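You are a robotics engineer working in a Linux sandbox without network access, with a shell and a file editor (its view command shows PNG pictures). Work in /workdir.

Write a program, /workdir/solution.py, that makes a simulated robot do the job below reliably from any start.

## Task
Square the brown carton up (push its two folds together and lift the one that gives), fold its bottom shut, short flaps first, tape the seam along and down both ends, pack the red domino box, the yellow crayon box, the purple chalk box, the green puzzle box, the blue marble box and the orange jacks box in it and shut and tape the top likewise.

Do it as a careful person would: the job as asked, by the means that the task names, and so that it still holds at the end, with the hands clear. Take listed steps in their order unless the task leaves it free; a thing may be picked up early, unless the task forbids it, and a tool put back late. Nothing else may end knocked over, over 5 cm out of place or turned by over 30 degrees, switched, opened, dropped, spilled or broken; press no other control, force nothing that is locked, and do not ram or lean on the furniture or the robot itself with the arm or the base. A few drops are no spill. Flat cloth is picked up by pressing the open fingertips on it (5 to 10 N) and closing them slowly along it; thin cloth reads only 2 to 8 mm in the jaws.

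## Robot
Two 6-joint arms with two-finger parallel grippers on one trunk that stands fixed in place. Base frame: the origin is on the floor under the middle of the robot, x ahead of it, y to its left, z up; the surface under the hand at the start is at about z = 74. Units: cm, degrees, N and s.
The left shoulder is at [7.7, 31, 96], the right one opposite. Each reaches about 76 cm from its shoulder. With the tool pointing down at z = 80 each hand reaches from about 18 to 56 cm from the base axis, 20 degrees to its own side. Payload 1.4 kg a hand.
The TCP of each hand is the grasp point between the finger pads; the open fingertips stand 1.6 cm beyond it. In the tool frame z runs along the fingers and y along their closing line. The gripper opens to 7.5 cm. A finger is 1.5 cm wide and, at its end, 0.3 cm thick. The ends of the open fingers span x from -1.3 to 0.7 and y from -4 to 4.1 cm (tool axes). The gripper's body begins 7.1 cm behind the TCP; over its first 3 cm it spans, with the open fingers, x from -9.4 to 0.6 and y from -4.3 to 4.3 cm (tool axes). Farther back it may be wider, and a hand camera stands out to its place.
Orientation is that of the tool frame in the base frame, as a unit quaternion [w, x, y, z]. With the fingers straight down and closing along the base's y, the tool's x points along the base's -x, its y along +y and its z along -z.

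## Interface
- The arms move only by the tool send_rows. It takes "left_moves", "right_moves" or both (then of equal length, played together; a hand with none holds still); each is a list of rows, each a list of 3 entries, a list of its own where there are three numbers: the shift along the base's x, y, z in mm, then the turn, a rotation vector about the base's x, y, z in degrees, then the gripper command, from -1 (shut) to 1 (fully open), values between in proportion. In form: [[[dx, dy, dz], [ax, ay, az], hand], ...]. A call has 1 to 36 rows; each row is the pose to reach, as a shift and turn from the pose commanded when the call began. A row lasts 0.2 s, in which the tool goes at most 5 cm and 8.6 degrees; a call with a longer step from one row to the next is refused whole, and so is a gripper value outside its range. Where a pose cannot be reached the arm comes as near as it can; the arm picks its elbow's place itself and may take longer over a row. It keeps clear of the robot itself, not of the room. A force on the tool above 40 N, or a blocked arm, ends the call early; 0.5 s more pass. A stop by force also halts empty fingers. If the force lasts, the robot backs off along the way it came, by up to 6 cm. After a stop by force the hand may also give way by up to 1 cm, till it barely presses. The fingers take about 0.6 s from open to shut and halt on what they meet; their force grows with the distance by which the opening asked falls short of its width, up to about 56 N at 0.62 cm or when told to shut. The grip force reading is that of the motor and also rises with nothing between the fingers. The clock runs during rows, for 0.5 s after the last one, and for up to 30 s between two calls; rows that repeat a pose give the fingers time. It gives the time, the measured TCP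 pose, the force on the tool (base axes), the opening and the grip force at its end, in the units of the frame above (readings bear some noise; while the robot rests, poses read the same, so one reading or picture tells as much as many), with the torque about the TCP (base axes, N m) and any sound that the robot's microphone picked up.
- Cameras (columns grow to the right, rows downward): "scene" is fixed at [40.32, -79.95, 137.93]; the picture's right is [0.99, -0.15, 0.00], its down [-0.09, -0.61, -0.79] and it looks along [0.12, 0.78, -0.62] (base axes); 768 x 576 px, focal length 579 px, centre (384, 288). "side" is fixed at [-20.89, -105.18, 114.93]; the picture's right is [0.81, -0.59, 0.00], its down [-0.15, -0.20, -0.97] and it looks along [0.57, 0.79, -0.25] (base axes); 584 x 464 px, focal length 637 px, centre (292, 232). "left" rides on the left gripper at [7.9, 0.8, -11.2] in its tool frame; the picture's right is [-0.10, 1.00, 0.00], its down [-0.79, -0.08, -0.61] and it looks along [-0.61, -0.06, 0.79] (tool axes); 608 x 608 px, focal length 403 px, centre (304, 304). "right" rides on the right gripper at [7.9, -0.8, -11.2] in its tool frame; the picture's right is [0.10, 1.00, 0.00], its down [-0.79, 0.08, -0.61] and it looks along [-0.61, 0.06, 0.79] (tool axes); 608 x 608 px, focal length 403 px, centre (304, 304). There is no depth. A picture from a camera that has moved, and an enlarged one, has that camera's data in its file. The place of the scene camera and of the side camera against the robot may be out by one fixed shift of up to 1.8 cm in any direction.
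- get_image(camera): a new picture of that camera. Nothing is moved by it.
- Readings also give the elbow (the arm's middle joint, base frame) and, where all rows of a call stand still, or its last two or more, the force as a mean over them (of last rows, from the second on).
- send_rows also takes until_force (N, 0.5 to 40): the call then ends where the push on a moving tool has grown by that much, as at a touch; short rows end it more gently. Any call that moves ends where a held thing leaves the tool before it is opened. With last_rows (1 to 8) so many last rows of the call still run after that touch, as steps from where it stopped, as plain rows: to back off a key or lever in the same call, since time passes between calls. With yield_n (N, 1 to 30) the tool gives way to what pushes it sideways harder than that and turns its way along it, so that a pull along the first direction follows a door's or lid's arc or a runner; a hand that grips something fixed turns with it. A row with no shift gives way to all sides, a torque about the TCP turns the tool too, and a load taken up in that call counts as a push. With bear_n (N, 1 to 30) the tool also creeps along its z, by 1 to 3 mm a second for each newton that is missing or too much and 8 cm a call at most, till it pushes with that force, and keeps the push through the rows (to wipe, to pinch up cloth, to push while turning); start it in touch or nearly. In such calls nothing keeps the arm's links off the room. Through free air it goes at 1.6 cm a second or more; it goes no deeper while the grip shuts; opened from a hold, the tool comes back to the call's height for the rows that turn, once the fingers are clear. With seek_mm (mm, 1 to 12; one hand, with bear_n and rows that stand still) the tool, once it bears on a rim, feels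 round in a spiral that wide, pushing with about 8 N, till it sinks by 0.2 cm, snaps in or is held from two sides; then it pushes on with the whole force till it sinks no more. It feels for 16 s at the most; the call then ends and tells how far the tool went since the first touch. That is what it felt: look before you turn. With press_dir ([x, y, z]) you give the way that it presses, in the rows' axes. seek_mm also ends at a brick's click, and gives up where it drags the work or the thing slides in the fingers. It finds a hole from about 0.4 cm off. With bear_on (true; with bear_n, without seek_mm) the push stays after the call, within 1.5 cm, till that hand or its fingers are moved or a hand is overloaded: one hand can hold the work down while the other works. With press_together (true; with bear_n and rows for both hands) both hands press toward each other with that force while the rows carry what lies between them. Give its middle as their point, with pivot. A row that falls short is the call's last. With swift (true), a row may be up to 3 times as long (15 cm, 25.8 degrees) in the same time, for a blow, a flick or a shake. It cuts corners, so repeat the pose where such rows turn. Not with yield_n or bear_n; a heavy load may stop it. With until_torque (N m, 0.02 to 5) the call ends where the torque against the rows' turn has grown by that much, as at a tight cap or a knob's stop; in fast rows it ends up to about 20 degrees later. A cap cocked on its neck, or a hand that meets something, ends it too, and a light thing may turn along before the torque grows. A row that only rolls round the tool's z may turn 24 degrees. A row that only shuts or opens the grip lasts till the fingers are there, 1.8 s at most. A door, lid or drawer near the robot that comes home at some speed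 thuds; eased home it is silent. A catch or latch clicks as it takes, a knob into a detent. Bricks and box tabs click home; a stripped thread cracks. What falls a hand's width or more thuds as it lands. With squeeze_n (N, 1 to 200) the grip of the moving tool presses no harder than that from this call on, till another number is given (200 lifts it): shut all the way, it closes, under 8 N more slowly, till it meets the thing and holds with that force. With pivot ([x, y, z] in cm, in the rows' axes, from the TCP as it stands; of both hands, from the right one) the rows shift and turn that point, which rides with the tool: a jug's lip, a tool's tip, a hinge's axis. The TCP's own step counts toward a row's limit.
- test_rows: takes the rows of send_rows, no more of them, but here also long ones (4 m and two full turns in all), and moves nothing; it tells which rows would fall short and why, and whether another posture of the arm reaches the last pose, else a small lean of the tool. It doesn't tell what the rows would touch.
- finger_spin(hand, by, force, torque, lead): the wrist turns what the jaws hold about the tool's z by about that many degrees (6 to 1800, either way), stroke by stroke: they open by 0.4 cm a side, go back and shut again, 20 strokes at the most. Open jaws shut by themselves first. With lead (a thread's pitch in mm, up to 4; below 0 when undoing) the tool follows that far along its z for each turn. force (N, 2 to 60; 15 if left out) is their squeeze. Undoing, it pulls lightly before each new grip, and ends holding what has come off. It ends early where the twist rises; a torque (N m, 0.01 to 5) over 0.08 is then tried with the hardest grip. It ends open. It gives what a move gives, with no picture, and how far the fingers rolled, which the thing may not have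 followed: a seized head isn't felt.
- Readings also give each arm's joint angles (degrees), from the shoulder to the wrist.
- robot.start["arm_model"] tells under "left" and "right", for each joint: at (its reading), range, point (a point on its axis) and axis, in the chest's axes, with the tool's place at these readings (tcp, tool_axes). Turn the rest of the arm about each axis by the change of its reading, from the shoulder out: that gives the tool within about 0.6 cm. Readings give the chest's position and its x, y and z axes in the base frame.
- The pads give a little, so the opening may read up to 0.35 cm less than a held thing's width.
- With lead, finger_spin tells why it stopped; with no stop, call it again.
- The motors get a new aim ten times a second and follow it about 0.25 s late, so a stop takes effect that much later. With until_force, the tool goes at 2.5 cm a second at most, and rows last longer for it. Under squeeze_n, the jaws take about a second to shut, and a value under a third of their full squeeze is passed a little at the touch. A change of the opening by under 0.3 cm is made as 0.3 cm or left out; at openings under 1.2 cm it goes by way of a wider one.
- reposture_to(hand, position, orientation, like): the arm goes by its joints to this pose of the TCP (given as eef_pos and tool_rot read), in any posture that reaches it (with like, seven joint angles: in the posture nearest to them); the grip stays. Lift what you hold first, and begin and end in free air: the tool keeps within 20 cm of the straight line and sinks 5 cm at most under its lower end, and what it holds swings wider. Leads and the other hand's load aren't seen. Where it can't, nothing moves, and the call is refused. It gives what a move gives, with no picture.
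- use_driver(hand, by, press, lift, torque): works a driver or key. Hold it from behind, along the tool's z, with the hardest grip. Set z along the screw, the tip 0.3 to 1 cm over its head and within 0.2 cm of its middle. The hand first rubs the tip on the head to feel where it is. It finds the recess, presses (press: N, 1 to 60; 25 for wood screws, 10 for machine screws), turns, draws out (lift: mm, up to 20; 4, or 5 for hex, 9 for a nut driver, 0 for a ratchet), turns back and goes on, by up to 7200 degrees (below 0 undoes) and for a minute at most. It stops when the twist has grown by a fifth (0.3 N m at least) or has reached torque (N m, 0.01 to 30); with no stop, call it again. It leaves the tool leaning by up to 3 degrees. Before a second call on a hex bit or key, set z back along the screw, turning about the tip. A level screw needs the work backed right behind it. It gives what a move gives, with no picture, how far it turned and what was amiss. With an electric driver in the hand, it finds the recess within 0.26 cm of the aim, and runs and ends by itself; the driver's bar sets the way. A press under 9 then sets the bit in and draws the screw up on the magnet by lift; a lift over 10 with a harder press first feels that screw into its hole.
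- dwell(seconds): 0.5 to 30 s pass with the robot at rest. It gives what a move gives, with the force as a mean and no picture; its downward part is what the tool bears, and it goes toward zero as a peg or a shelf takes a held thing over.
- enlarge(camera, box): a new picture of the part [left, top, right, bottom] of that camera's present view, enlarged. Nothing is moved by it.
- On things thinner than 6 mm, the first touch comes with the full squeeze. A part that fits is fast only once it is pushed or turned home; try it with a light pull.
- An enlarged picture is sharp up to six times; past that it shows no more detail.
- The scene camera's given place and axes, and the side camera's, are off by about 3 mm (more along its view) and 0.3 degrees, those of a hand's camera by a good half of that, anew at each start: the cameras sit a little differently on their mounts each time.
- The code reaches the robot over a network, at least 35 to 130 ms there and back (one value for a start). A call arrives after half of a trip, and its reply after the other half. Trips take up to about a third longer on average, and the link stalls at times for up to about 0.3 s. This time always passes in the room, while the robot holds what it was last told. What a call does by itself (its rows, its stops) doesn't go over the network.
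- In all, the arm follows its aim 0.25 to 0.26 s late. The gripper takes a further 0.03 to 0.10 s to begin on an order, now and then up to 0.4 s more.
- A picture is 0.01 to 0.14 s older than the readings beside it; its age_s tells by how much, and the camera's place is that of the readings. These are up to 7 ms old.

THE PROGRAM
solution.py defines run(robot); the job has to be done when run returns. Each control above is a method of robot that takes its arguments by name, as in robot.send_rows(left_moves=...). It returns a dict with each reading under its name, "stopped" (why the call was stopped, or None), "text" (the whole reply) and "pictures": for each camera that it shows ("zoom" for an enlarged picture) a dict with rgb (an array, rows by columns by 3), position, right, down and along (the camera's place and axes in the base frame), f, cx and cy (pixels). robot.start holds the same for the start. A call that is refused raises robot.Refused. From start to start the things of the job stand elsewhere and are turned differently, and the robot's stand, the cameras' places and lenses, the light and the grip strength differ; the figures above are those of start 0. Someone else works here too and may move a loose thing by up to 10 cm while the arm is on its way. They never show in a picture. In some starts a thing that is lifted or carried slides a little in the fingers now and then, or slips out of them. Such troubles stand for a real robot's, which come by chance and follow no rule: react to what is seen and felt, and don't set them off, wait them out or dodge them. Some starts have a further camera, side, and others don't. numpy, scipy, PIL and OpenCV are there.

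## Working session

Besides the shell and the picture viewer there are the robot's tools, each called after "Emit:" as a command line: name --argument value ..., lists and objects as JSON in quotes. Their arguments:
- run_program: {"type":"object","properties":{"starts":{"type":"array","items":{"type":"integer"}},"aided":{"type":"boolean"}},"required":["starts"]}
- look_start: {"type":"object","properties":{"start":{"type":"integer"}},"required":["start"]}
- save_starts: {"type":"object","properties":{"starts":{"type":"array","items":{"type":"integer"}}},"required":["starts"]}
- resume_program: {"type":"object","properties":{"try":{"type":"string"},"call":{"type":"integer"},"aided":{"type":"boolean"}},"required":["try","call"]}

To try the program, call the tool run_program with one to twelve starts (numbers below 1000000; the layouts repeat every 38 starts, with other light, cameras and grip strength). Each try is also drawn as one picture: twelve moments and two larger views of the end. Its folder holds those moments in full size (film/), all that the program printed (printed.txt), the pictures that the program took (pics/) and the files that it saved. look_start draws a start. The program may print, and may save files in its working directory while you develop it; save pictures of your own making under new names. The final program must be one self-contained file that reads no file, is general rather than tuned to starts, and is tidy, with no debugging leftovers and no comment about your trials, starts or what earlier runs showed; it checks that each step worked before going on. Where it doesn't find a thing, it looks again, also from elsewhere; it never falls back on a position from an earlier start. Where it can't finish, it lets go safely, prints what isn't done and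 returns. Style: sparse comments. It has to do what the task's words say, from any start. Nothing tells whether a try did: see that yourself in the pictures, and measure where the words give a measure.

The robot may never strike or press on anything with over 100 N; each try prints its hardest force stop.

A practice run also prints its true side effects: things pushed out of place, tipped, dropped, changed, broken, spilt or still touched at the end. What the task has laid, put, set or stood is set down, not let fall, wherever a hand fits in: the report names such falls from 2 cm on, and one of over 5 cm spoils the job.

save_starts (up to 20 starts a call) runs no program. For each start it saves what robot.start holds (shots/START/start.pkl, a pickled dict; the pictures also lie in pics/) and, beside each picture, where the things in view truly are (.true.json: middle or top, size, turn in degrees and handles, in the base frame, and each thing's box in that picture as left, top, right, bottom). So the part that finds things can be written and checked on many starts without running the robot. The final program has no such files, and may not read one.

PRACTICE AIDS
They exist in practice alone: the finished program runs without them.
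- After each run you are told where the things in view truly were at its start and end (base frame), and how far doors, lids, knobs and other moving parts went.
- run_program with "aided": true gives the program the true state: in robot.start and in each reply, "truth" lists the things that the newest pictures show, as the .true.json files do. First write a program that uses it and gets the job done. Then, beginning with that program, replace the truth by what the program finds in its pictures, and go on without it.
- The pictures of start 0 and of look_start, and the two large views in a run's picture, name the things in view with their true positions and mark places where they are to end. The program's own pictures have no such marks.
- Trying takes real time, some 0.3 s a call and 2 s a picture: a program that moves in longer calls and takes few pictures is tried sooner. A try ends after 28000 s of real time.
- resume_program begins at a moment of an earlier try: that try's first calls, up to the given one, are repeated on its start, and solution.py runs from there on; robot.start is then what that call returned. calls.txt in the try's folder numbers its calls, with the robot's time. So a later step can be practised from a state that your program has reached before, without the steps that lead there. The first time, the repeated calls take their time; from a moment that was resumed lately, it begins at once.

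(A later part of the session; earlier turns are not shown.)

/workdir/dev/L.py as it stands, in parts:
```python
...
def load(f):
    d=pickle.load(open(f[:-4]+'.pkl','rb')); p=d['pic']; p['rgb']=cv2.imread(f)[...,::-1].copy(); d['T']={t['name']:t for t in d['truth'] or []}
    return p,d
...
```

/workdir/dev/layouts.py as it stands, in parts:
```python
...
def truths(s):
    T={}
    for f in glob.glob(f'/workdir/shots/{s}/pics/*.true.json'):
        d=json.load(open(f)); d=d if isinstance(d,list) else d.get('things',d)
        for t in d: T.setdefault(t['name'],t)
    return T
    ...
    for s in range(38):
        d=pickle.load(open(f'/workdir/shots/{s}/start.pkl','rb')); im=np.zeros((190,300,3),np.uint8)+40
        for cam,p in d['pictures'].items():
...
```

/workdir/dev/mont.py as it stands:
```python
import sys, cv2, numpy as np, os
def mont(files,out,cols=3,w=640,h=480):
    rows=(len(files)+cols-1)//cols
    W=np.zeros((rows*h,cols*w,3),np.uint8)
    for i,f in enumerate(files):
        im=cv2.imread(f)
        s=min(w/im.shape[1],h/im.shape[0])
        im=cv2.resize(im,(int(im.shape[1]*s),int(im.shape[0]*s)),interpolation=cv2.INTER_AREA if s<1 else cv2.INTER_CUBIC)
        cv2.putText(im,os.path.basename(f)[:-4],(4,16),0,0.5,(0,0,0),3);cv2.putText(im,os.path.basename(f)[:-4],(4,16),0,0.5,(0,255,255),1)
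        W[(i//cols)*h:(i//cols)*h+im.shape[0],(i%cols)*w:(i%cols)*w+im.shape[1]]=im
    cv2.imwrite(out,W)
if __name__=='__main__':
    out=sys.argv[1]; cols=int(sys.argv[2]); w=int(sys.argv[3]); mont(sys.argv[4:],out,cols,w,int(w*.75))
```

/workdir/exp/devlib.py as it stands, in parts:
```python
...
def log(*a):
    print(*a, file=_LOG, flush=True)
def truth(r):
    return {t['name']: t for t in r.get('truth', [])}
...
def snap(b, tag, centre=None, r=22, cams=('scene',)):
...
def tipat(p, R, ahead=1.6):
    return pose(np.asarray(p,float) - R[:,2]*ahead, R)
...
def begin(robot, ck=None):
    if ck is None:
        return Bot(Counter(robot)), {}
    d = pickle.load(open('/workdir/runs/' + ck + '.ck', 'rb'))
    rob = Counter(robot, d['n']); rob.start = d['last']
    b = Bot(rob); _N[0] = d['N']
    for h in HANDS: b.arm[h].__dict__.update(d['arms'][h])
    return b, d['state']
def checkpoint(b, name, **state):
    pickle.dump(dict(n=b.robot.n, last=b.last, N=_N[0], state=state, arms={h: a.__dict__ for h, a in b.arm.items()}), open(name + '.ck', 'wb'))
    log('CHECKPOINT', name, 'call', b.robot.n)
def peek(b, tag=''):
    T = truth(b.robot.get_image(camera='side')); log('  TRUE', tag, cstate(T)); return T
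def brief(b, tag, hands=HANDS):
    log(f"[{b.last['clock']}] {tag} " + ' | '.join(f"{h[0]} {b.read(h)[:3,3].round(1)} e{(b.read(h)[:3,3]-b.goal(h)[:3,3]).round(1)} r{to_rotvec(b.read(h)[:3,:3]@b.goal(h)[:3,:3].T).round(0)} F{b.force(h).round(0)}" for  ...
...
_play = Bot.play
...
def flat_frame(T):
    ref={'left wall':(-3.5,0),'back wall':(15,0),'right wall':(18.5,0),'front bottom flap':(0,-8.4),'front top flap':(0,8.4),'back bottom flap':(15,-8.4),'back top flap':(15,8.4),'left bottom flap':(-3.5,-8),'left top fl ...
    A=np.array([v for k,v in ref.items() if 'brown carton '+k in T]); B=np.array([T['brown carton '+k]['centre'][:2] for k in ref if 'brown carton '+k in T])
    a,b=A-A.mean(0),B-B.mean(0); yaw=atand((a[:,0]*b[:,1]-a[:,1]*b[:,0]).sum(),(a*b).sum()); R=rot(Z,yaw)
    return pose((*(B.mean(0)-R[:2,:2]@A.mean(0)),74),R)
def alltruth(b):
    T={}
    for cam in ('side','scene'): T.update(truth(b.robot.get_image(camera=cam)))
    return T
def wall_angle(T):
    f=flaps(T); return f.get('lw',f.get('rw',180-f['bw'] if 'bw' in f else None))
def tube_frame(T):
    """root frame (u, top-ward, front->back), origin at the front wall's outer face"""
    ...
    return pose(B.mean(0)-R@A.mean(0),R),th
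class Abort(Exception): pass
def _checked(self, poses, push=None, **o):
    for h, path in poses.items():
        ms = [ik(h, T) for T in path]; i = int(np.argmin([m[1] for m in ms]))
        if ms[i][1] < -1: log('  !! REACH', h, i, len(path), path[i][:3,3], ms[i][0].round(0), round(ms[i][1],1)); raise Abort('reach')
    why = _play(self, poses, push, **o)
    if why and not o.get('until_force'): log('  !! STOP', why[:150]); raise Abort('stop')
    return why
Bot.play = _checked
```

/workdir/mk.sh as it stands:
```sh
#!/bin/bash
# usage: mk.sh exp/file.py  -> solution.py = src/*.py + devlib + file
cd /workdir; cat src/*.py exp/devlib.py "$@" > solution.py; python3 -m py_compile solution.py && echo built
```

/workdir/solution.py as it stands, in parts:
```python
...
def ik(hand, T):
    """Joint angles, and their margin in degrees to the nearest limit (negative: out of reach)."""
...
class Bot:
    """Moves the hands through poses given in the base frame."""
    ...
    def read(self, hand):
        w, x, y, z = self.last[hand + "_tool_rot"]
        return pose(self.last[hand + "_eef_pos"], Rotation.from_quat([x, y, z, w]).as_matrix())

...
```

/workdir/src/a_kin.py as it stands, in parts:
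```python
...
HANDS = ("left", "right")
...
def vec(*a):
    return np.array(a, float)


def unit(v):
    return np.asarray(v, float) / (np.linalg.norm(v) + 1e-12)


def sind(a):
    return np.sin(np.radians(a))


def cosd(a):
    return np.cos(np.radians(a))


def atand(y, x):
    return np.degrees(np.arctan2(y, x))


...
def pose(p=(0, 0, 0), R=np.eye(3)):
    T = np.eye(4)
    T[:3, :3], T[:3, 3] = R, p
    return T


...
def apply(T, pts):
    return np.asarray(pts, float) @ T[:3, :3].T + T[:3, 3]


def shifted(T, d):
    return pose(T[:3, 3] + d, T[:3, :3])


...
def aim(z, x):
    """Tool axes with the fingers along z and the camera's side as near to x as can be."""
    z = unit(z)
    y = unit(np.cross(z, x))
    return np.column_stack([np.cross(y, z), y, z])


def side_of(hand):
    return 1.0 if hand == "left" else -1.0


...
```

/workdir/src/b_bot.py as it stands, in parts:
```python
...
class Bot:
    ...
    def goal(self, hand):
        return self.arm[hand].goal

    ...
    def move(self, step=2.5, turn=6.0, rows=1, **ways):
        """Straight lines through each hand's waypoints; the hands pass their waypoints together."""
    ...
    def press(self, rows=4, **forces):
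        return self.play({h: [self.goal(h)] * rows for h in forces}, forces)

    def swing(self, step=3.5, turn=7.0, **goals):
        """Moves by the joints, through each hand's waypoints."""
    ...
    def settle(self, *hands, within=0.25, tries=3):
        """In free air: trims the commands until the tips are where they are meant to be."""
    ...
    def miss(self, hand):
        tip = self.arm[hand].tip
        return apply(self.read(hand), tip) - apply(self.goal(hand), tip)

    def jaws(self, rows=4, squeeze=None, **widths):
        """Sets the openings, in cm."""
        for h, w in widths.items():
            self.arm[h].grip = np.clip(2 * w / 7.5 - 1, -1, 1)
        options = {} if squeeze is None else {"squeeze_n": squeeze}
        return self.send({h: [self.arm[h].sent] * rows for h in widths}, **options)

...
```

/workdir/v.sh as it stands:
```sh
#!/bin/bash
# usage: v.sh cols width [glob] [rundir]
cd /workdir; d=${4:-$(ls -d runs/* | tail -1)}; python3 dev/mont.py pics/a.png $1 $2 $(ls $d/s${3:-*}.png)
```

View /workdir/pics/a.png

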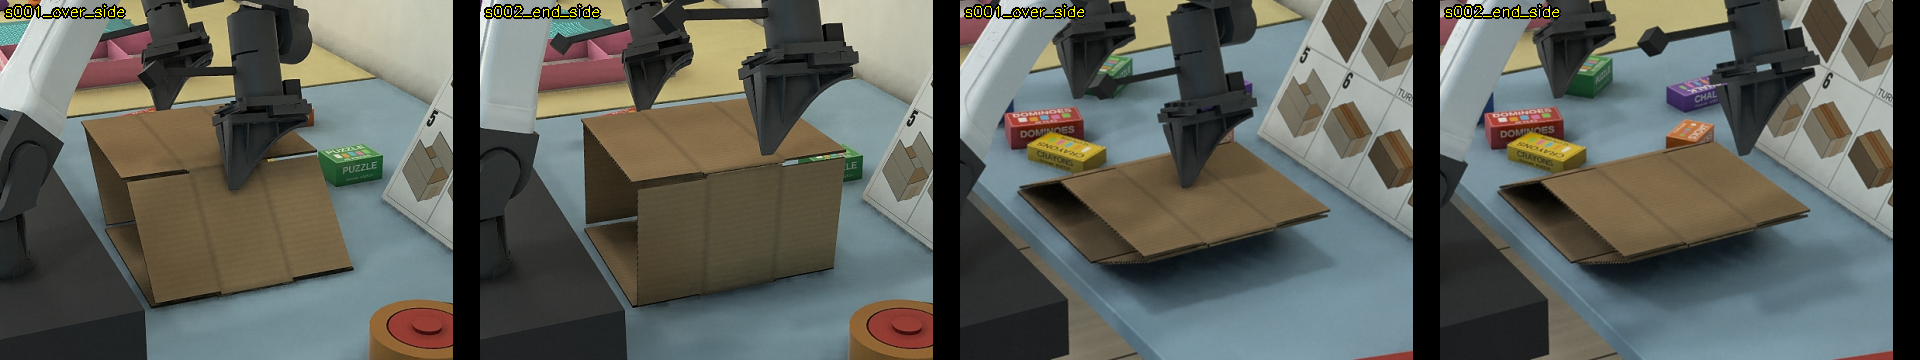

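```bash
cd /workdir; cat exp/e11.py; ls runs/007_start5 runs/009_start8 runs/017_start8 runs/018_start8| grep -v pkl | tr '\n' ' '
```

```text
ROLLER=vec(15.0,-5.8,2.9)
def run(robot):
    b,st=begin(robot,'018_start8/over'); hold,Rb,db=st['hold'],st['Rb'],st['db']
    s=vec(0,1,0)
    def tool(p,phi):
        a=-Z*cosd(phi)+s*sind(phi); c=-np.cross(s,Z)
        R=np.column_stack([a,np.cross(c,a),c]); T=pose(p-R@ROLLER,R)@hold; return pose(T[:3,3]+db,Rb@T[:3,:3])
    def rep(tag):
        G=b.read('right')@inv(hold); r=apply(G,ROLLER)
        log(f"[{b.last['clock']}] {tag} roller {r.round(1)} phi {atand(G[:3,0]@s,-G[2,0]):.0f} roll {np.degrees(G[2,2]):.0f} F{b.force('right')}", [l for l in b.last['text'].split('\n') if not l.startswith(('left_','right','clock','chest'))])
    for name,p,phi,dz,d in (('hard',(45,-40),-10,-10,8),('tail',(45,-35),36,-4,8),('flap',(51,-40),-10,-8,8),('rev',(45,-32),-10,-8,-8),('low',(45,-41),-50,-4,6)):
        p=vec(*p,76.5)
        b.move(right=tool(p+Z*4,phi)); b.move(right=tool(p+Z*dz,phi),step=1,hold=5); rep(name)
        b.move(right=tool(p+Z*dz+s*d,phi),step=.6); rep(name)
        b.move(right=tool(p+Z*4+s*d,phi),step=1); rep(name)
        snap(b,name,p+Z*2+s*d/2,r=12,cams=('side',))
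    b.move(left=shifted(b.cmd['left'],Z*8)); b.move(left=shifted(b.cmd['left'],vec(-5,25,5)))
    for name,p,phi,dz,d in (('lwall',(45,-17),-10,-8,6),):
        p=vec(*p,76.5)
        b.move(right=tool(p+Z*4,phi)); b.move(right=tool(p+Z*dz,phi),step=1,hold=5); rep(name)
        b.move(right=tool(p+Z*dz+s*d,phi),step=.6); rep(name)
        b.move(right=tool(p+Z*4+s*d,phi),step=1); rep(name)
        snap(b,name,p+Z*2+s*d/2,r=12,cams=('side',))
runs/007_start5: calls.txt film film.png log.txt pics printed.txt s001_g_right.png s002_g_scene.png s003_g_side.png s004_g_right.png s005_g_scene.png s006_g_side.png s007_g_right.png s008_g_scene.png s009_g_side.png s010_g_right.png s011_g_scene.png s012_g_side.png s013_g_right.png s014_g_scene.png s015_g_side.png solution.py  runs/009_start8: calls.txt film film.png log.txt over.ck pics printed.txt s001_in_side.png s002_in2_side.png s003_th8_side.png s004_th15_side.png s005_th25_side.png s006_th40_side.png s007_th55_side.png s008_th70_side.png s009_th85_side.png s010_th100_side.png s011_th112_side.png s012_back_side.png s013_back_side.png solution.py  runs/017_start8: calls.txt film film.png log.txt pics printed.txt s010_a_side.png s011_b_side.png s012_c_side.png s013_c_scene.png s014_l_left.png s015_c_left.png s016_d_left.png s017_d_side.png solution.py  runs/018_start8: calls.txt film film.png log.txt over.ck pics printed.txt run.ck s010_down_side.png s011_run_side.png s012_up_side.png s013_up_side.png s014_up_side.png solution.py 
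```

```bash
cd /workdir; ls runs/005_start5 runs/006_start5 runs/014_start8 runs/015_start8 runs/016_start8 runs/019_start8 | grep png | tr '\n' ' '; python3 dev/mont.py pics/a.png 3 600 runs/007_start5/s001_g_right.png runs/007_start5/s002_g_scene.png runs/017_start8/s014_l_left.png runs/017_start8/s015_c_left.png runs/018_start8/s010_down_side.png runs/018_start8/s012_up_side.png
```

```text
film.png film.png film.png s001_pre_right.png s002_lift_scene.png s003_lift_side.png s004_lift_right.png film.png s005_pre_right.png s006_lift_side.png s007_lift_right.png s008_up_side.png s009_up_right.png film.png s010_down_side.png s011_run_side.png s012_run_scene.png s013_p55_side.png s014_p65_side.png s015_p75_side.png s016_up_side.png film.png s010_hard_side.png s011_tail_side.png s012_flap_side.png s013_rev_side.png s014_low_side.png s015_lwall_side.png 
```

View /workdir/pics/a.png

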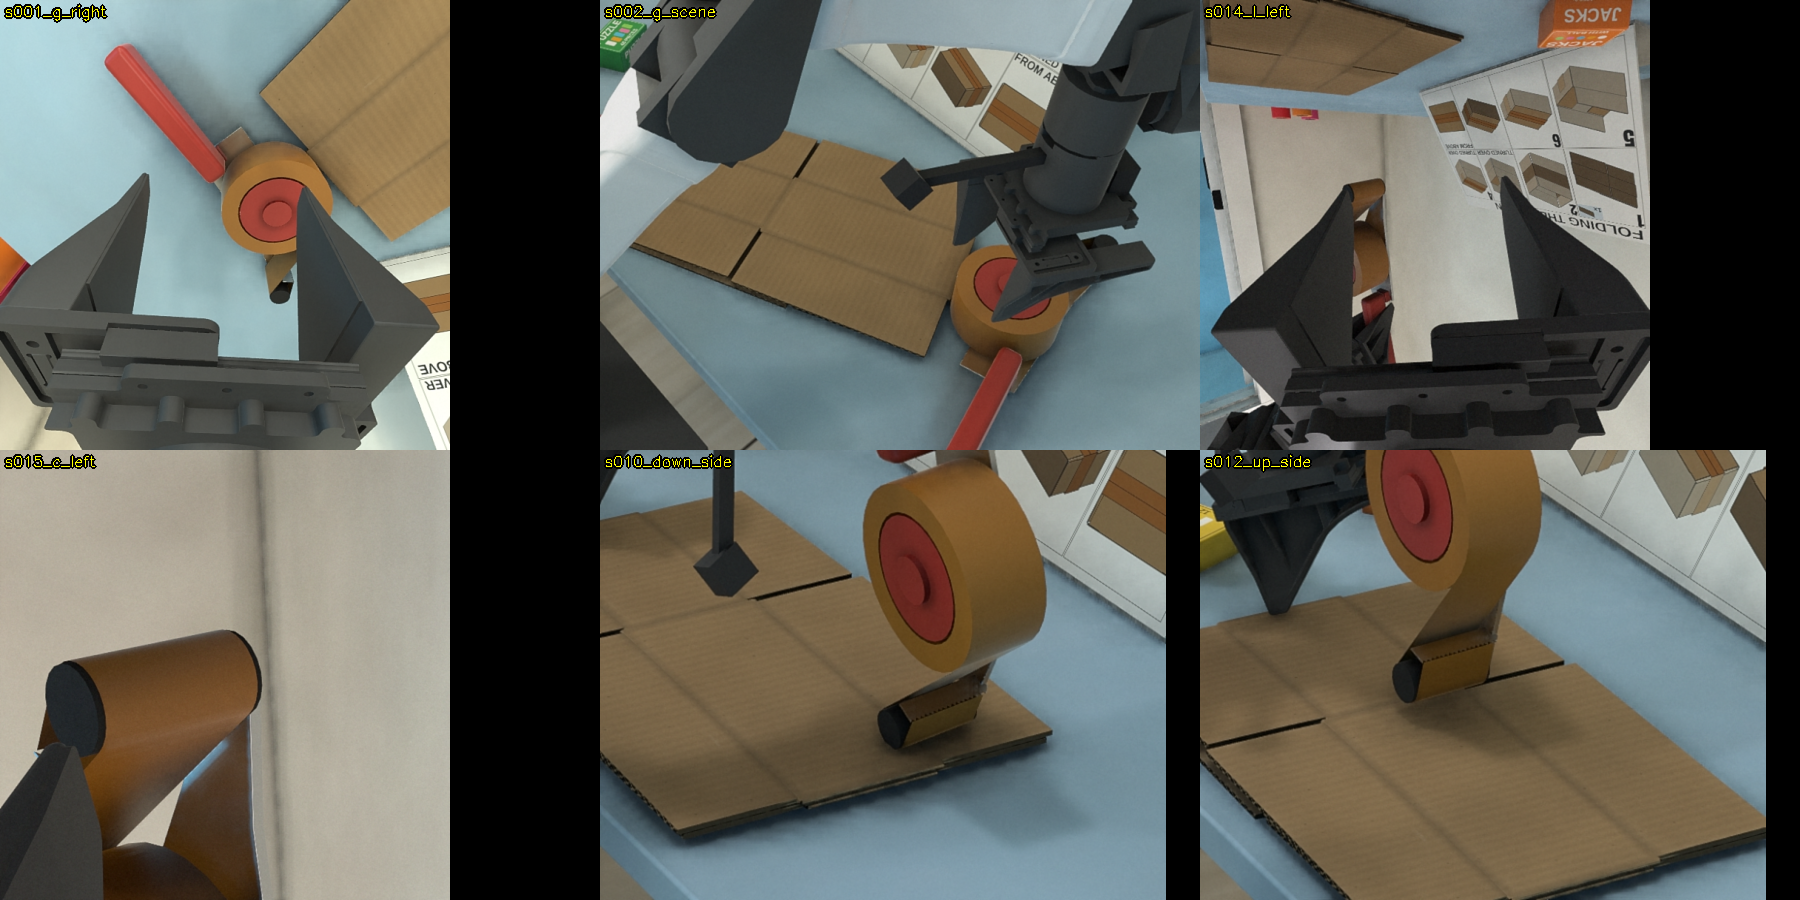

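```bash
cd /workdir; cat > exp/e16.py <<'E'
def run(robot):
    b,_=begin(robot,'023_start27/square'); C,th=tube_frame(alltruth(b)); u=unit(C[:3,0]*(1,1,0))
    mid=apply(C,(7.5*cosd(th),0,.17+7.5*sind(th)))
    def H(h,c,u,psi,chi,out=0,phi=22):
        v=np.cross(Z,u); s=side_of(h)
        z=s*u*cosd(phi)+sind(phi)*(-Z*cosd(psi)+v*sind(psi)); R=aim(z,v*cosd(chi)+Z*sind(chi))
        return tipat(c-s*u*(11.2+out)+R[:,0]*.3,R)
    both=lambda *a,**k: {h:H(h,*a,**k) for h in HANDS}
    def rep(tag):
        T=alltruth(b); C,th=tube_frame(T); brief(b,tag); log('   mid',apply(C,(7.5*cosd(th),0,.17+7.5*sind(th))),'u',C[:3,0],'topdir',round(atand(C[2,1],C[:3,1]@np.cross(Z,u))),th)
    b.move(right=shifted(b.goal('right'),6*u)); 
    b.swing(**both(mid+Z*8,u,40,110,out=5))
    b.move(**both(mid,u,40,110,out=2)); b.settle(*HANDS)
    b.move(**both(mid,u,40,110),push={'left':12*u,'right':-12*u},rows=6); rep('squeeze')
    c=vec(44,-12,90); u2=vec(-.15,-1,0); u=unit(u2)
    b.move(**both(c,u,50,110),push={'left':12*u,'right':-12*u},step=1.5); rep('lift')
    snap(b,'lift',c,r=25,cams=('side',))
    for psi,chi in ((45,65),(40,20),(35,-25),(30,-70),(40,15)):
        b.move(**both(c,u,psi,chi)); rep(f'chi{chi}')
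    snap(b,'turn',c,r=25,cams=('side',))
    b.move(**both(c-Z*4.3,u,40,15),step=1); rep('down')
    b.press(left=0*Z,right=0*Z); b.move(**both(c-Z*4.3,u,40,15,out=4),step=1); rep('free')
    snap(b,'free',c,r=25,cams=('side',))
    checkpoint(b,'stand')
E
./mk.sh exp/e16.py
```

```text
built
```

Emit:
resume_program --try "023_start27" --call 55 --aided true

```text
start 27: the program crashed; ended at 48 s after 3 calls; force stops 0; side effects: none; picture: runs/024_start27/film.png
truly, at the start (base frame, cm): brown carton middle [35.1, -14.1, 74.2], turned -93.0 degrees; red domino box middle [38.8, 30.7, 75.7], turned -163.0 degrees; brown carton inside top [31.2, -13.9, 81.8], turned -93.0 degrees; yellow crayon box middle [47.8, 8.9, 75.1], turned 102.0 degrees; purple chalk box middle [50.9, 19.6, 75.3], turned -179.0 degrees; green puzzle box middle [60.2, 2.2, 75.8], turned 2.0 degrees; blue marble box middle [34.5, 14.9, 75.8], turned 140.0 degrees; orange jacks box middle [62.1, 26.3, 75.5], turned -4.0 degrees; brown carton left bottom flap middle [27.3, -10.1, 74.8], turned to 0.0 degrees (shut 90.0, open 0.0); brown carton left wall middle [35.3, -10.6, 74.8], turned to 2.0 degrees (shut 90.0, open 0.0); brown carton front bottom flap middle [26.8, -13.6, 74.2], turned to 0.0 degrees (shut 90.0, open 0.0); brown carton left top flap middle [43.3, -11.0, 74.8], turned to 0.0 degrees (shut 90.0, open 0.0); brown carton front top flap middle [43.5, -14.6, 74.2], turned to 0.0 degrees (shut 90.0, open 0.0); brown carton back bottom flap middle [25.9, -28.6, 75.1], turned to 0.0 degrees (shut 90.0, open 0.0); brown carton back wall middle [34.3, -29.1, 75.1], turned to 178.0 degrees (shut 90.0, open 0.0); brown carton back top flap middle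 [42.6, -29.5, 75.1], turned to 0.0 degrees (shut 90.0, open 0.0)
truly, at the end (base frame, cm): brown carton middle [35.2, -12.6, 74.2], turned -91.0 degrees; red domino box middle [38.8, 30.7, 75.7], turned -163.0 degrees; yellow crayon box middle [47.8, 8.9, 75.1], turned 102.0 degrees; purple chalk box middle [50.9, 19.6, 75.3], turned -179.0 degrees; green puzzle box middle [60.2, 2.2, 75.8], turned 2.0 degrees; blue marble box middle [34.5, 14.9, 75.8], turned 140.0 degrees; orange jacks box middle [62.1, 26.3, 75.5], turned -4.0 degrees; brown carton right wall middle [35.0, -24.7, 81.8], turned to 82.2 degrees (shut 90.0, open 0.0); brown carton left wall middle [35.3, -2.4, 81.8], turned to 82.2 degrees (shut 90.0, open 0.0); brown carton right bottom flap middle [27.0, -24.6, 81.8], turned to -0.0 degrees (shut 90.0, open 0.0); brown carton left top flap middle [43.3, -2.6, 81.8], turned to 1.3 degrees (shut 90.0, open 0.0); brown carton right top flap middle [43.0, -24.9, 81.8], turned to -0.0 degrees (shut 90.0, open 0.0); brown carton left bottom flap middle [27.3, -2.3, 81.8], turned to 0.0 degrees (shut 90.0, open 0.0); red tape gun middle [39.8, -48.3, 76.9], turned 23.0 degrees; brown carton back wall middle [35.1, -14.6, 89.4], turned to 97.8 degrees (shut 90.0, open 0.0); brown carton back bottom flap middle [26.8, -14.4, 89.4], turned to 0.0 degrees (shut 90.0, open 0.0)
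truly, parts that move: brown carton left bottom flap turns from 90 (shut) to 0 (open) degrees: 0 at the start, 0 to 0 on the way, 0 at the end; brown carton left wall turns from 90 (shut) to 0 (open) degrees: 2 at the start, 2 to 135 on the way, 82.2 at the end; brown carton front bottom flap turns from 90 (shut) to 0 (open) degrees: 0 at the start, 0 to 0.1 on the way, 0.1 at the end; brown carton left top flap turns from 90 (shut) to 0 (open) degrees: 0 at the start, 0 to 1.3 on the way, 1.3 at the end; brown carton front top flap turns from 90 (shut) to 0 (open) degrees: 0 at the start, 0 to 0 on the way, 0 at the end; brown carton back bottom flap turns from 90 (shut) to 0 (open) degrees: 0 at the start, 0 to 0 on the way, 0 at the end; brown carton back wall turns from 90 (shut) to 0 (open) degrees: 178 at the start, 45 to 178 on the way, 97.8 at the end; brown carton back top flap turns from 90 (shut) to 0 (open) degrees: 0 at the start, 0 to 0 on the way, 0 at the end
Traceback (most recent call last):
  File "solution.py", line 437, in run
    b.swing(**both(mid+Z*8,u,40,110,out=5))
    ~~~~~~~^^^^^^^^^^^^^^^^^^^^^^^^^^^^^^^^
  File "solution.py", line 267, in swing
    return self.play(poses)
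           ~~~~~~~~~^^^^^^^
  File "solution.py", line 421, in _checked
    if ms[i][1] < -1: log('  !! REACH', h, i, len(path), path[i][:3,3], ms[i][0].round(0), round(ms[i][1],1)); raise Abort('reach')
                                                                                                               ^^^^^^^^^^^^^^^^^^^^
<run_path>.Abort: reach
```

```bash
cd /workdir; d=$(ls -d runs/* | tail -1); cut -c1-170 $d/log.txt; ./v.sh 3 500
```

```text
  !! REACH left 13 14 [34.89  4.   90.56] [ 19.  28. 150. -59.  36. 135.] -17.3ls: cannot access 'runs/024_start27/s*.png': No such file or directory
Traceback (most recent call last):
  File "/workdir/dev/mont.py", line 13, in <module>
    out=sys.argv[1]; cols=int(sys.argv[2]); w=int(sys.argv[3]); mont(sys.argv[4:],out,cols,w,int(w*.75))
                                                                ~~~~^^^^^^^^^^^^^^^^^^^^^^^^^^^^^^^^^^^^
  File "/workdir/dev/mont.py", line 11, in mont
    cv2.imwrite(out,W)
    ~~~~~~~~~~~^^^^^^^
cv2.error: OpenCV(4.12.0) /io/opencv/modules/imgcodecs/src/loadsave.cpp:1146: error: (-215:Assertion failed) !_img.empty() in function 'imwrite'
```

View /workdir/pics/a.png

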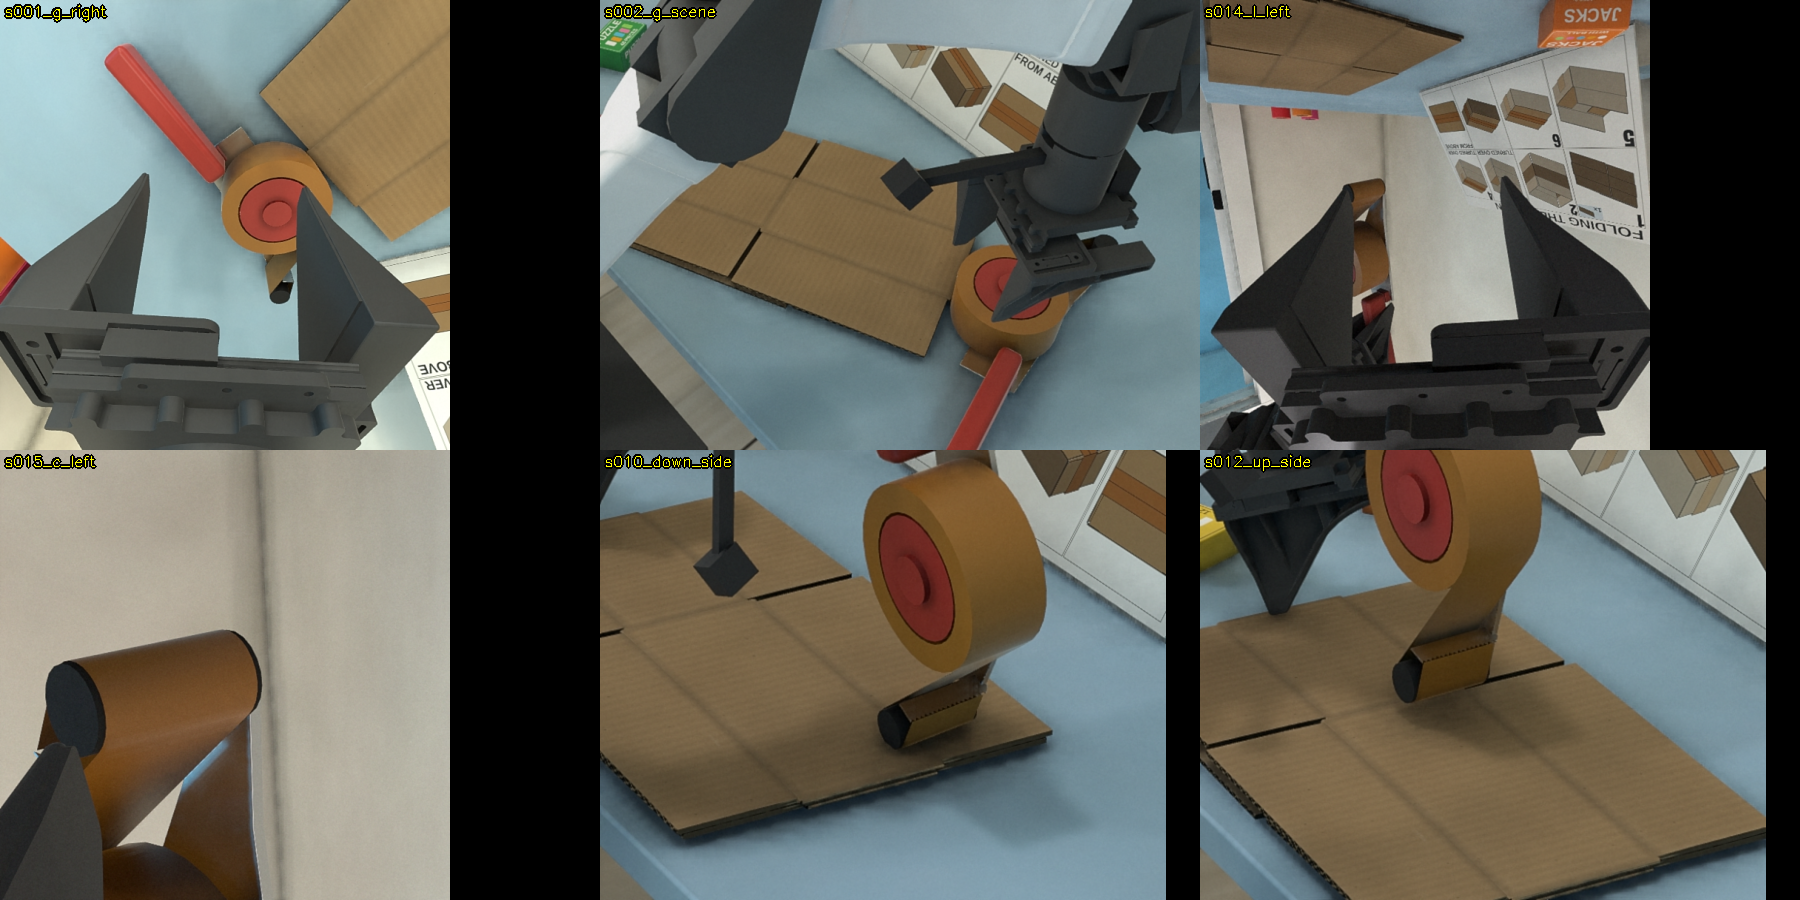

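```bash
cd /workdir; cat > dev/dry.py <<'E'
"""Dry run: the mock robot follows its commands exactly; truth stays as stored. usage: dry.py [start]"""
import sys, os, pickle, runpy, numpy as np, glob, json
from scipy.spatial.transform import Rotation as Ro
os.makedirs('/tmp/dry',exist_ok=True); os.chdir('/tmp/dry'); open('log.txt','w').close()
G=runpy.run_path('/workdir/solution.py'); G=G['run'].__globals__
s=int(sys.argv[1]) if len(sys.argv)>1 else 0
class Mock:
    class Refused(Exception): pass
    def __init__(self):
        self.start=pickle.load(open(f'/workdir/shots/{s}/start.pkl','rb')); T={}
        for f in glob.glob(f'/workdir/shots/{s}/pics/*.true.json'):
            d=json.load(open(f)); d=d if isinstance(d,list) else d.get('things',d)
            for t in d: T.setdefault(t['name'],t)
        self.start['truth']=self.T=list(T.values()); self.pics=self.start['pictures']; self.dry=True
    def rep(self):
        b=G['_BOT'][0]; r=dict(b.last); r['stopped']=None; r['truth']=self.T
        for h in G['HANDS']:
            T=b.goal(h); x,y,z,w=Ro.from_matrix(T[:3,:3]).as_quat(); r[h+'_eef_pos']=list(T[:3,3]); r[h+'_tool_rot']=[w,x,y,z]
        return r
    def send_rows(self,**k): return self.rep()
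    def dwell(self,**k): return self.rep()
    def get_image(self,camera): return {**self.rep(),'pictures':{camera:self.pics.get(camera,self.pics['scene'])}}
    def enlarge(self,camera,box): return {**self.rep(),'pictures':{'zoom':self.pics['scene']}}
G['DRY']=True
G['run'](Mock())
print(''.join(l[:200] for l in open('log.txt') if '!!' in l or 'ABORT' in l or l.startswith('#')) or 'dry ok')
E
python3 - <<'E'
s=open('/workdir/exp/devlib.py').read()
s=s[:s.index('class Abort')]
s+='''class Abort(Exception): pass
DRY=False; _BOT=[None]; _TRUTH={}
HULL=np.array([(x,y,z) for x in (-9.4,.6) for y in (-4.3,4.3) for z in (-7.1,-10.1)]+[(7.9+x,y,-11.2+z) for x,z in ((2.2,0),(0,2.2),(0,-2.2)) for y in (-2,2)]+[(-4.4+3.5*cosd(a),3.5*sind(a),-19) for a in range(0,360,45)])
def _checked(self, poses, push=None, **o):
    for h, path in poses.items():
        ms = [ik(h, T) for T in path]; i = int(np.argmin([m[1] for m in ms]))
        if ms[i][1] < -1:
            log('  !! REACH', h, i, len(path), path[i][:3,3], ms[i][0].round(0), round(ms[i][1],1))
            if not DRY: raise Abort('reach')
        low=min(apply(T,HULL)[:,2].min() for T in path)
        if low<74.5: log('  !! LOW',h,round(low,1),path[-1][:3,3])
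    why = _play(self, poses, push, **o)
    if why and not o.get('until_force'): log('  !! STOP', why[:150]); raise Abort('stop')
    return why
Bot.play = _checked
_begin=begin
def begin(robot,ck=None):
    b,st=_begin(robot,ck); _BOT[0]=b
    if DRY and ck: robot.T=st.get('_truth',robot.T)
    return b,st
_checkpoint=checkpoint
def checkpoint(b,name,**state):
    T=list(alltruth(b).values()); _checkpoint(b,name,_truth=T,**state)
def run(robot):
    try: main(robot)
    except Exception as e:
        import traceback; log('ABORT',repr(e)[:200],[(f.name,f.lineno) for f in traceback.extract_tb(e.__traceback__)][1:])
        if not DRY: snap(_BOT[0],'abort',(45,-12,85),r=28,cams=('side',))
'''
open('/workdir/exp/devlib.py','w').write(s)
s=open('/workdir/exp/e16.py').read().replace('def run','def main').replace(',110',',-70').replace("((45,65),(40,20),(35,-25),(30,-70),(40,15))","((45,-115),(40,-160),(35,-205),(30,-250),(40,-165))").replace('40,15','40,-165')
open('/workdir/exp/e16.py','w').write(s)
import pickle,glob
d=pickle.load(open('/workdir/runs/023_start27/square.ck','rb')); d['state']['_truth']=pickle.load(open('/workdir/runs/023_start27/s002_end_side.pkl','rb'))['truth']; pickle.dump(d,open('/workdir/runs/023_start27/square.ck','wb'))
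E
cat > v.sh <<'E'
#!/bin/bash
# usage: v.sh cols width [glob] [rundir]
cd /workdir; rm -f pics/a.png; d=${4:-$(ls -d runs/* | tail -1)}; python3 dev/mont.py pics/a.png $1 $2 $(ls $d/s${3:-*}.png) 2>/dev/null
E
cat > l.sh <<'E'
#!/bin/bash
cd /workdir; d=$(ls -d runs/* | tail -1); for f in ${d%%_*}_*/log.txt; do echo $f; grep -v "${1:-^$}" $f | cut -c1-175; done
E
chmod +x l.sh; ./mk.sh exp/e16.py; python3 dev/dry.py 27
```

```text
built
  !! REACH right 25 26 [ 34.64 -31.37  90.03] [ -33.   26.  117.   83.   24. -159.] -41.1
  !! REACH right 0 4 [ 34.65 -30.62  88.03] [ -32.   27.  120.   76.   23. -157.] -38.8
  !! REACH right 0 6 [ 34.68 -28.03  82.03] [ -27.   33.  127.   53.   20. -147.] -28.6
  !! REACH right 0 9 [ 35.48 -26.17  82.92] [ -23.   28.  132.   41.   17. -132.] -13.8
```

```bash
cd /workdir; sed -i 's/u,40,-70/u,40,-115/g; s/u,50,-70/u,50,-115/; s/phi=22/phi=26/; s/((45,-115),(40,-160),(35,-205),(30,-250),(40,-165))/((45,-160),(40,-205),(35,-235),(40,-215))/; s/40,-165/40,-215/g' exp/e16.py; ./mk.sh exp/e16.py; python3 dev/dry.py 27
```

```text
built
dry ok
```

Emit:
resume_program --try "023_start27" --call 55 --aided true

```text
start 27: the program ran to its end; ended at 74 s after 39 calls; force stops 0; side effects: post carton back is still touched; post carton back top is still touched; picture: runs/025_start27/film.png
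truly, at the start (base frame, cm): brown carton middle [35.1, -14.1, 74.2], turned -93.0 degrees; red domino box middle [38.8, 30.7, 75.7], turned -163.0 degrees; brown carton inside top [31.2, -13.9, 81.8], turned -93.0 degrees; yellow crayon box middle [47.8, 8.9, 75.1], turned 102.0 degrees; purple chalk box middle [50.9, 19.6, 75.3], turned -179.0 degrees; green puzzle box middle [60.2, 2.2, 75.8], turned 2.0 degrees; blue marble box middle [34.5, 14.9, 75.8], turned 140.0 degrees; orange jacks box middle [62.1, 26.3, 75.5], turned -4.0 degrees; brown carton left bottom flap middle [27.3, -10.1, 74.8], turned to 0.0 degrees (shut 90.0, open 0.0); brown carton left wall middle [35.3, -10.6, 74.8], turned to 2.0 degrees (shut 90.0, open 0.0); brown carton front bottom flap middle [26.8, -13.6, 74.2], turned to 0.0 degrees (shut 90.0, open 0.0); brown carton left top flap middle [43.3, -11.0, 74.8], turned to 0.0 degrees (shut 90.0, open 0.0); brown carton front top flap middle [43.5, -14.6, 74.2], turned to 0.0 degrees (shut 90.0, open 0.0); brown carton back bottom flap middle [25.9, -28.6, 75.1], turned to 0.0 degrees (shut 90.0, open 0.0); brown carton back wall middle [34.3, -29.1, 75.1], turned to 178.0 degrees (shut 90.0, open 0.0); brown carton back top flap middle [42.6, -29.5, 75.1], turned to 0.0 degrees (shut 90.0, open 0.0)
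truly, at the end (base frame, cm): brown carton middle [41.4, 0.2, 74.2], turned -85.0 degrees; red domino box middle [38.8, 30.7, 75.7], turned -163.0 degrees; brown carton inside top [37.5, -0.1, 81.9], turned -85.0 degrees; yellow crayon box middle [48.2, 16.6, 75.1], turned 94.0 degrees; purple chalk box middle [51.6, 23.4, 75.3], turned 169.0 degrees; green puzzle box middle [60.2, 2.2, 75.8], turned 2.0 degrees; blue marble box middle [34.4, 15.1, 75.8], turned 141.0 degrees; orange jacks box middle [62.1, 26.3, 75.5], turned -4.0 degrees; brown carton left wall middle [40.7, 7.9, 81.1], turned to 62.2 degrees (shut 90.0, open 0.0); brown carton left top flap middle [48.7, 8.5, 81.0], turned to 1.3 degrees (shut 90.0, open 0.0); brown carton back wall middle [42.0, -6.7, 87.8], turned to 117.8 degrees (shut 90.0, open 0.0); brown carton back top flap middle [50.4, -6.0, 87.8], turned to 0.4 degrees (shut 90.0, open 0.0); brown carton left bottom flap middle [32.8, 7.2, 81.1], turned to 0.0 degrees (shut 90.0, open 0.0); brown carton right wall middle [42.7, -14.4, 80.9], turned to 62.2 degrees (shut 90.0, open 0.0); brown carton right bottom flap middle [34.7, -15.1, 80.9], turned to -0.0 degrees (shut 90.0, open 0.0); brown carton back bottom flap middle [33.7, -7.5, 87.8], turned to 0.0 degrees (shut 90.0, open 0.0)
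truly, parts that move: brown carton left bottom flap turns from 90 (shut) to 0 (open) degrees: 0 at the start, 0 to 0 on the way, 0 at the end; brown carton left wall turns from 90 (shut) to 0 (open) degrees: 2 at the start, 2 to 82.2 on the way, 62.2 at the end; brown carton front bottom flap turns from 90 (shut) to 0 (open) degrees: 0 at the start, 0 to 0.1 on the way, 0.1 at the end; brown carton left top flap turns from 90 (shut) to 0 (open) degrees: 0 at the start, 0 to 1.3 on the way, 1.3 at the end; brown carton front top flap turns from 90 (shut) to 0 (open) degrees: 0 at the start, 0 to 0 on the way, 0 at the end; brown carton back bottom flap turns from 90 (shut) to 0 (open) degrees: 0 at the start, 0 to 0 on the way, 0 at the end; brown carton back wall turns from 90 (shut) to 0 (open) degrees: 178 at the start, 97.8 to 178 on the way, 117.8 at the end; brown carton back top flap turns from 90 (shut) to 0 (open) degrees: 0 at the start, 0 to 0.4 on the way, 0.4 at the end
```

```bash
cd /workdir; ./l.sh; ./v.sh 3 500
```

```text
runs/025_start27/log.txt
[58.4] squeeze l [33.9 -2.1 82.9] e[-0.8 -1.2  0.8] r[-2.  0. -3.] F[-3.  7.  3.] | r [ 33.4 -24.4  83.2] e[-1.   1.8  1.1] r[6. 3. 0.] F[ 2. -7. -1.] 
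   mid [ 35.6  -13.53  84.35] u [ 0.08 -0.95  0.29] topdir 0 46.0
[60.9] lift l [42.6 -2.2 92. ] e[-2.6 -2.9  1.8] r[-4. -1. -8.] F[-5.  2.  2.] | r [ 39.2 -21.5  90.6] e[-2.2  2.9  0.4] r[5. 3. 6.] F[ 1. -2. -3.] 
   mid [ 42.2  -11.64  89.93] u [ 0.17 -0.9   0.4 ] topdir -25 41.9
  TRUE lift [39.3, -9.0, 83.4] yaw -79.0 tilt 35 wall 41.9 ltf=1.3
[63.5] chi-160 l [42.4 -2.1 91.8] e[-2.7 -2.7  1.5] r[-3. -1. -7.] F[-5.  2.  1.] | r [ 39.7 -21.9  91. ] e[-1.6  2.4  0.6] r[4. 1. 5.] F[-5.  3. -0.] 
   mid [ 42.25 -11.67  89.76] u [ 0.22 -0.88  0.43] topdir -21 43.8
[65.7] chi-205 l [42.8 -2.  92. ] e[-2.3 -2.5  1.3] r[-3. -1. -6.] F[1. 1. 1.] | r [ 40.  -22.1  91.4] e[-1.4  2.2  0.8] r[5. 1. 5.] F[-4.  2.  1.] 
   mid [ 42.32 -11.43  90.  ] u [ 0.24 -0.85  0.46] topdir -19 44.4
[67.6] chi-235 l [43.1 -2.  92.1] e[-2.2 -2.5  1.3] r[-3. -2. -6.] F[ 0. -1.  1.] | r [ 40.6 -22.1  91. ] e[-1.   2.1  0.2] r[2. 1. 4.] F[0. 0. 2.] 
   mid [40.55 -7.98 81.66] u [ 0.08 -1.   -0.  ] topdir 0 75.1
[69.3] chi-215 l [43.1 -2.  91.7] e[-2.1 -2.5  1. ] r[-2.  0. -5.] F[-1. -0. -2.] | r [ 40.4 -22.   91.3] e[-1.1  2.3  0.6] r[4. 2. 4.] F[ 3. -2. -1.] 
   mid [40.55 -7.98 81.66] u [ 0.08 -1.   -0.  ] topdir 0 75.1
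  TRUE turn [40.4, -6.0, 74.2] yaw -85.0 tilt 0 wall 75.1 ltf=1.3
[71.0] down l [43.4 -2.2 89.8] e[-1.8 -2.7  3.4] r[-5. -6. -7.] F[-2.  1.  8.] | r [ 40.3 -22.3  89.6] e[-1.2  2.   3.2] r[ 9. -2.  5.] F[-1. -6.  9.] 
   mid [40.67 -7.89 81.55] u [ 0.07 -1.   -0.  ] topdir 0 72.1
[73.8] free l [45.9  4.  88.2] e[ 0.1 -0.4  1.8] r[-2. -3. -2.] F[-1. -3.  1.] | r [ 41.  -28.3  86.4] e[ 0.1 -0.  -0. ] r[ 0. -1. -0.] F[-2.  4.  2.] 
   mid [41.73 -3.22 81.05] u [ 0.09 -1.   -0.  ] topdir 0 62.2
  TRUE free [41.4, 0.2, 74.2] yaw -85.0 tilt 0 wall 62.2 ltf=1.3
CHECKPOINT stand call 94
```

View /workdir/pics/a.png

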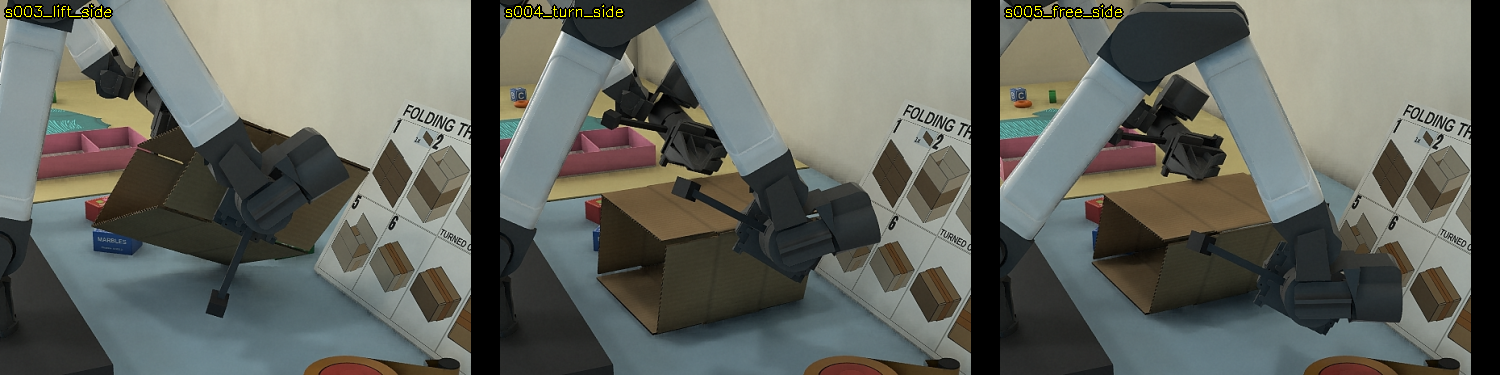

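```bash
cd /workdir; cat > exp/sq.py <<'E'
def square(b,C):
    u,v=C[:3,0],C[:3,1]
    P=lambda a,z: apply(C,(a,0,z))
    lean=lambda d: aim(-Z*cosd(d)+u*sind(d), -v)
    L=lambda a,z,ln=36: tipat(P(a,z),lean(ln)); R=lambda a,z: tipat(P(a,z),lean(28))
    b.jaws(left=0,right=0)
    b.swing(left=L(-12.5,6),right=R(28.5,6))
    b.move(left=L(-12.5,1.2),right=R(28.5,1.2),step=1.5); b.settle(*HANDS)
    b.move(left=L(-12.5,0),right=R(28.5,0),push={'left':-3*Z,'right':-3*Z},rows=3)
    z0=b.miss('right')[2]; zl=b.miss('left')[2]
    b.move(right=R(28.5,z0+.3),push={'right':0*Z},rows=2); b.settle('right',within=.15)
    b.move(left=L(-11,zl),right=R(26,z0+.3),push={'left':-3*Z+4*u,'right':-4*u},rows=4)
    b.press(left=-3*Z+9*u,right=-9*u)
    dl,dr=b.miss('left')@u,b.miss('right')@u; log('  du',round(dl,1),round(dr,1),round(zl,1),round(z0,1))
    b.move(right=R(26+dr,z0+2.8),left=L(-11+dl,zl),step=.7)
    b.press(left=-3*Z+27*u,right=-27*u,rows=10); out=[wall_angle(peek(b))]
    def A(th,ln=28): return tipat(P(dr+11+15*cosd(th),z0+15*sind(th))+lean(ln)[:,2]*np.interp(th,[2,30],[.3,1.5])+u*np.interp(th,[2,30],[0,.5]),lean(ln))
    for th,ff in ((20,22),(30,14),(45,8),(60,4),(75,2),(88,2)):
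        b.move(right=A(th),push={'left':-3*Z+ff*u,'right':-ff*u},step=1.0); out.append(wall_angle(peek(b)))
    b.move(right=A(97,45),left=L(-11+dl,zl,42),push={'right':-2*u-2*Z},step=1); brief(b,'97'); out.append(wall_angle(peek(b)))
    b.press(right=-1.5*u-9*Z); brief(b,'down'); out.append(wall_angle(peek(b)))
    b.move(left=[L(-13,1,42),L(-18,5,42),L(-27,10,42)],push={'left':0*Z}); out.append(wall_angle(peek(b)))
    for th,ln,f in ((110,40,8),(122,30,6),(138,20,6)):
        b.move(right=A(th,ln),push={'right':-u-f*Z},step=1.0); out.append(wall_angle(peek(b)))
    brief(b,'over'); b.robot.dwell(seconds=6)
    b.move(right=[A(t,25) for t in (125,110,95)],push={'right':-2*Z},step=1.5)
    b.move(right=[shifted(A(80,25),2*u+Z),shifted(A(80,25),5*u+5*Z)],push={'right':0*Z})
    T=alltruth(b); log('SQ',out,wall_angle(T),tube_frame(T)[0][:3,3]-C[:3,3])

def pinch_pose(h,c,u,out=0,ln=45,yaw=15):
    s=side_of(h); v=np.cross(Z,u)
    R=aim(-Z*cosd(ln)+s*u*sind(ln), -v*cosd(yaw)+s*u*sind(yaw)*cosd(ln)+Z*sind(yaw)*sind(ln))
    return pose(c-s*u*(11.2+out)-R@vec(.7,0,1.6),R)
def tubelog(b,tag):
    T=alltruth(b); C,th=tube_frame(T); u=C[:3,0]; brief(b,tag)
    log('   mid',apply(C,(7.5*cosd(th),0,.17+7.5*sind(th))),'u',u,'topdir',round(atand(C[2,1],C[:3,1]@np.cross(Z,u))),th); return C,th
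def tumble(b,c,u,c2,u2,up,F=4):
    both=lambda *a,**k: {h:pinch_pose(h,*a,**k) for h in HANDS}
    b.swing(**both(c+Z*5,u,out=4))
    b.move(**both(c,u,out=1.5)); b.settle(*HANDS)
    b.move(**both(c,u),push={'left':F*u,'right':-F*u},rows=5)
    out=(b.miss('right')-b.miss('left'))@u/2
    b.move(**both(c,u,out=out),rows=2); tubelog(b,f'squeeze {out:.1f}')
    for t in (.4,.7,1):
        b.move(**both(c+Z*t*(up-c[2]),u,out=out),step=.8); tubelog(b,'lift')
    snap(b,'lift',c+Z*5,r=25,cams=('side',))
    b.move(**both(vec(*c2[:2],up),u2,out=out),push={'left':F*u2,'right':-F*u2},step=1); tubelog(b,'carry')
    b.move(**both(c2,u2,out=out),step=.6); tubelog(b,'down')
    b.move(**both(c2,u2,out=2),push={'left':0*u,'right':0*u},rows=6); b.move(**both(c2+Z*3,u2,out=6)); tubelog(b,'free')
    snap(b,'free',c2,r=25,cams=('side',))
E
cat > exp/e17.py <<'E'
def main(robot):
    b,_=begin(robot); square(b,flat_frame(truth(robot.start))); checkpoint(b,'square')
    C,th=tube_frame(alltruth(b))
    if DRY: th=90
    c=apply(C,(7.5*cosd(th),-3.6,7.5*sind(th))); u=unit(C[:3,0]*(1,1,0))
    tumble(b,c,u,vec(44,-13,74+15.3),-Y,74+19.5); checkpoint(b,'stand')
E
./mk.sh exp/sq.py exp/e17.py; for s in 8 22 34; do python3 dev/dry.py $s; done
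```

```text
built
  !! REACH right 1 2 [ 44.68 -31.46  93.3 ] [-18.  50.  58.  90.  48. -10.] -1.7

  !! REACH right 1 2 [ 44.68 -31.46  93.3 ] [-18.  50.  58.  90.  48. -10.] -1.7

  !! REACH right 2 3 [ 43.08 -24.92  88.96] [ 21.  54.  60.  89. 130.  33.] -1.4
  !! REACH right 0 4 [ 43.08 -24.92  88.96] [ 21.  54.  60.  89. 130.  33.] -1.4
  !! REACH right 3 4 [ 43.26 -21.63  88.17] [ 24.  56.  55.  90. 125.  34.] -2.3
  !! REACH right 1 2 [ 44.68 -31.46  93.3 ] [-18.  50.  58.  90.  48. -10.] -1.7
```

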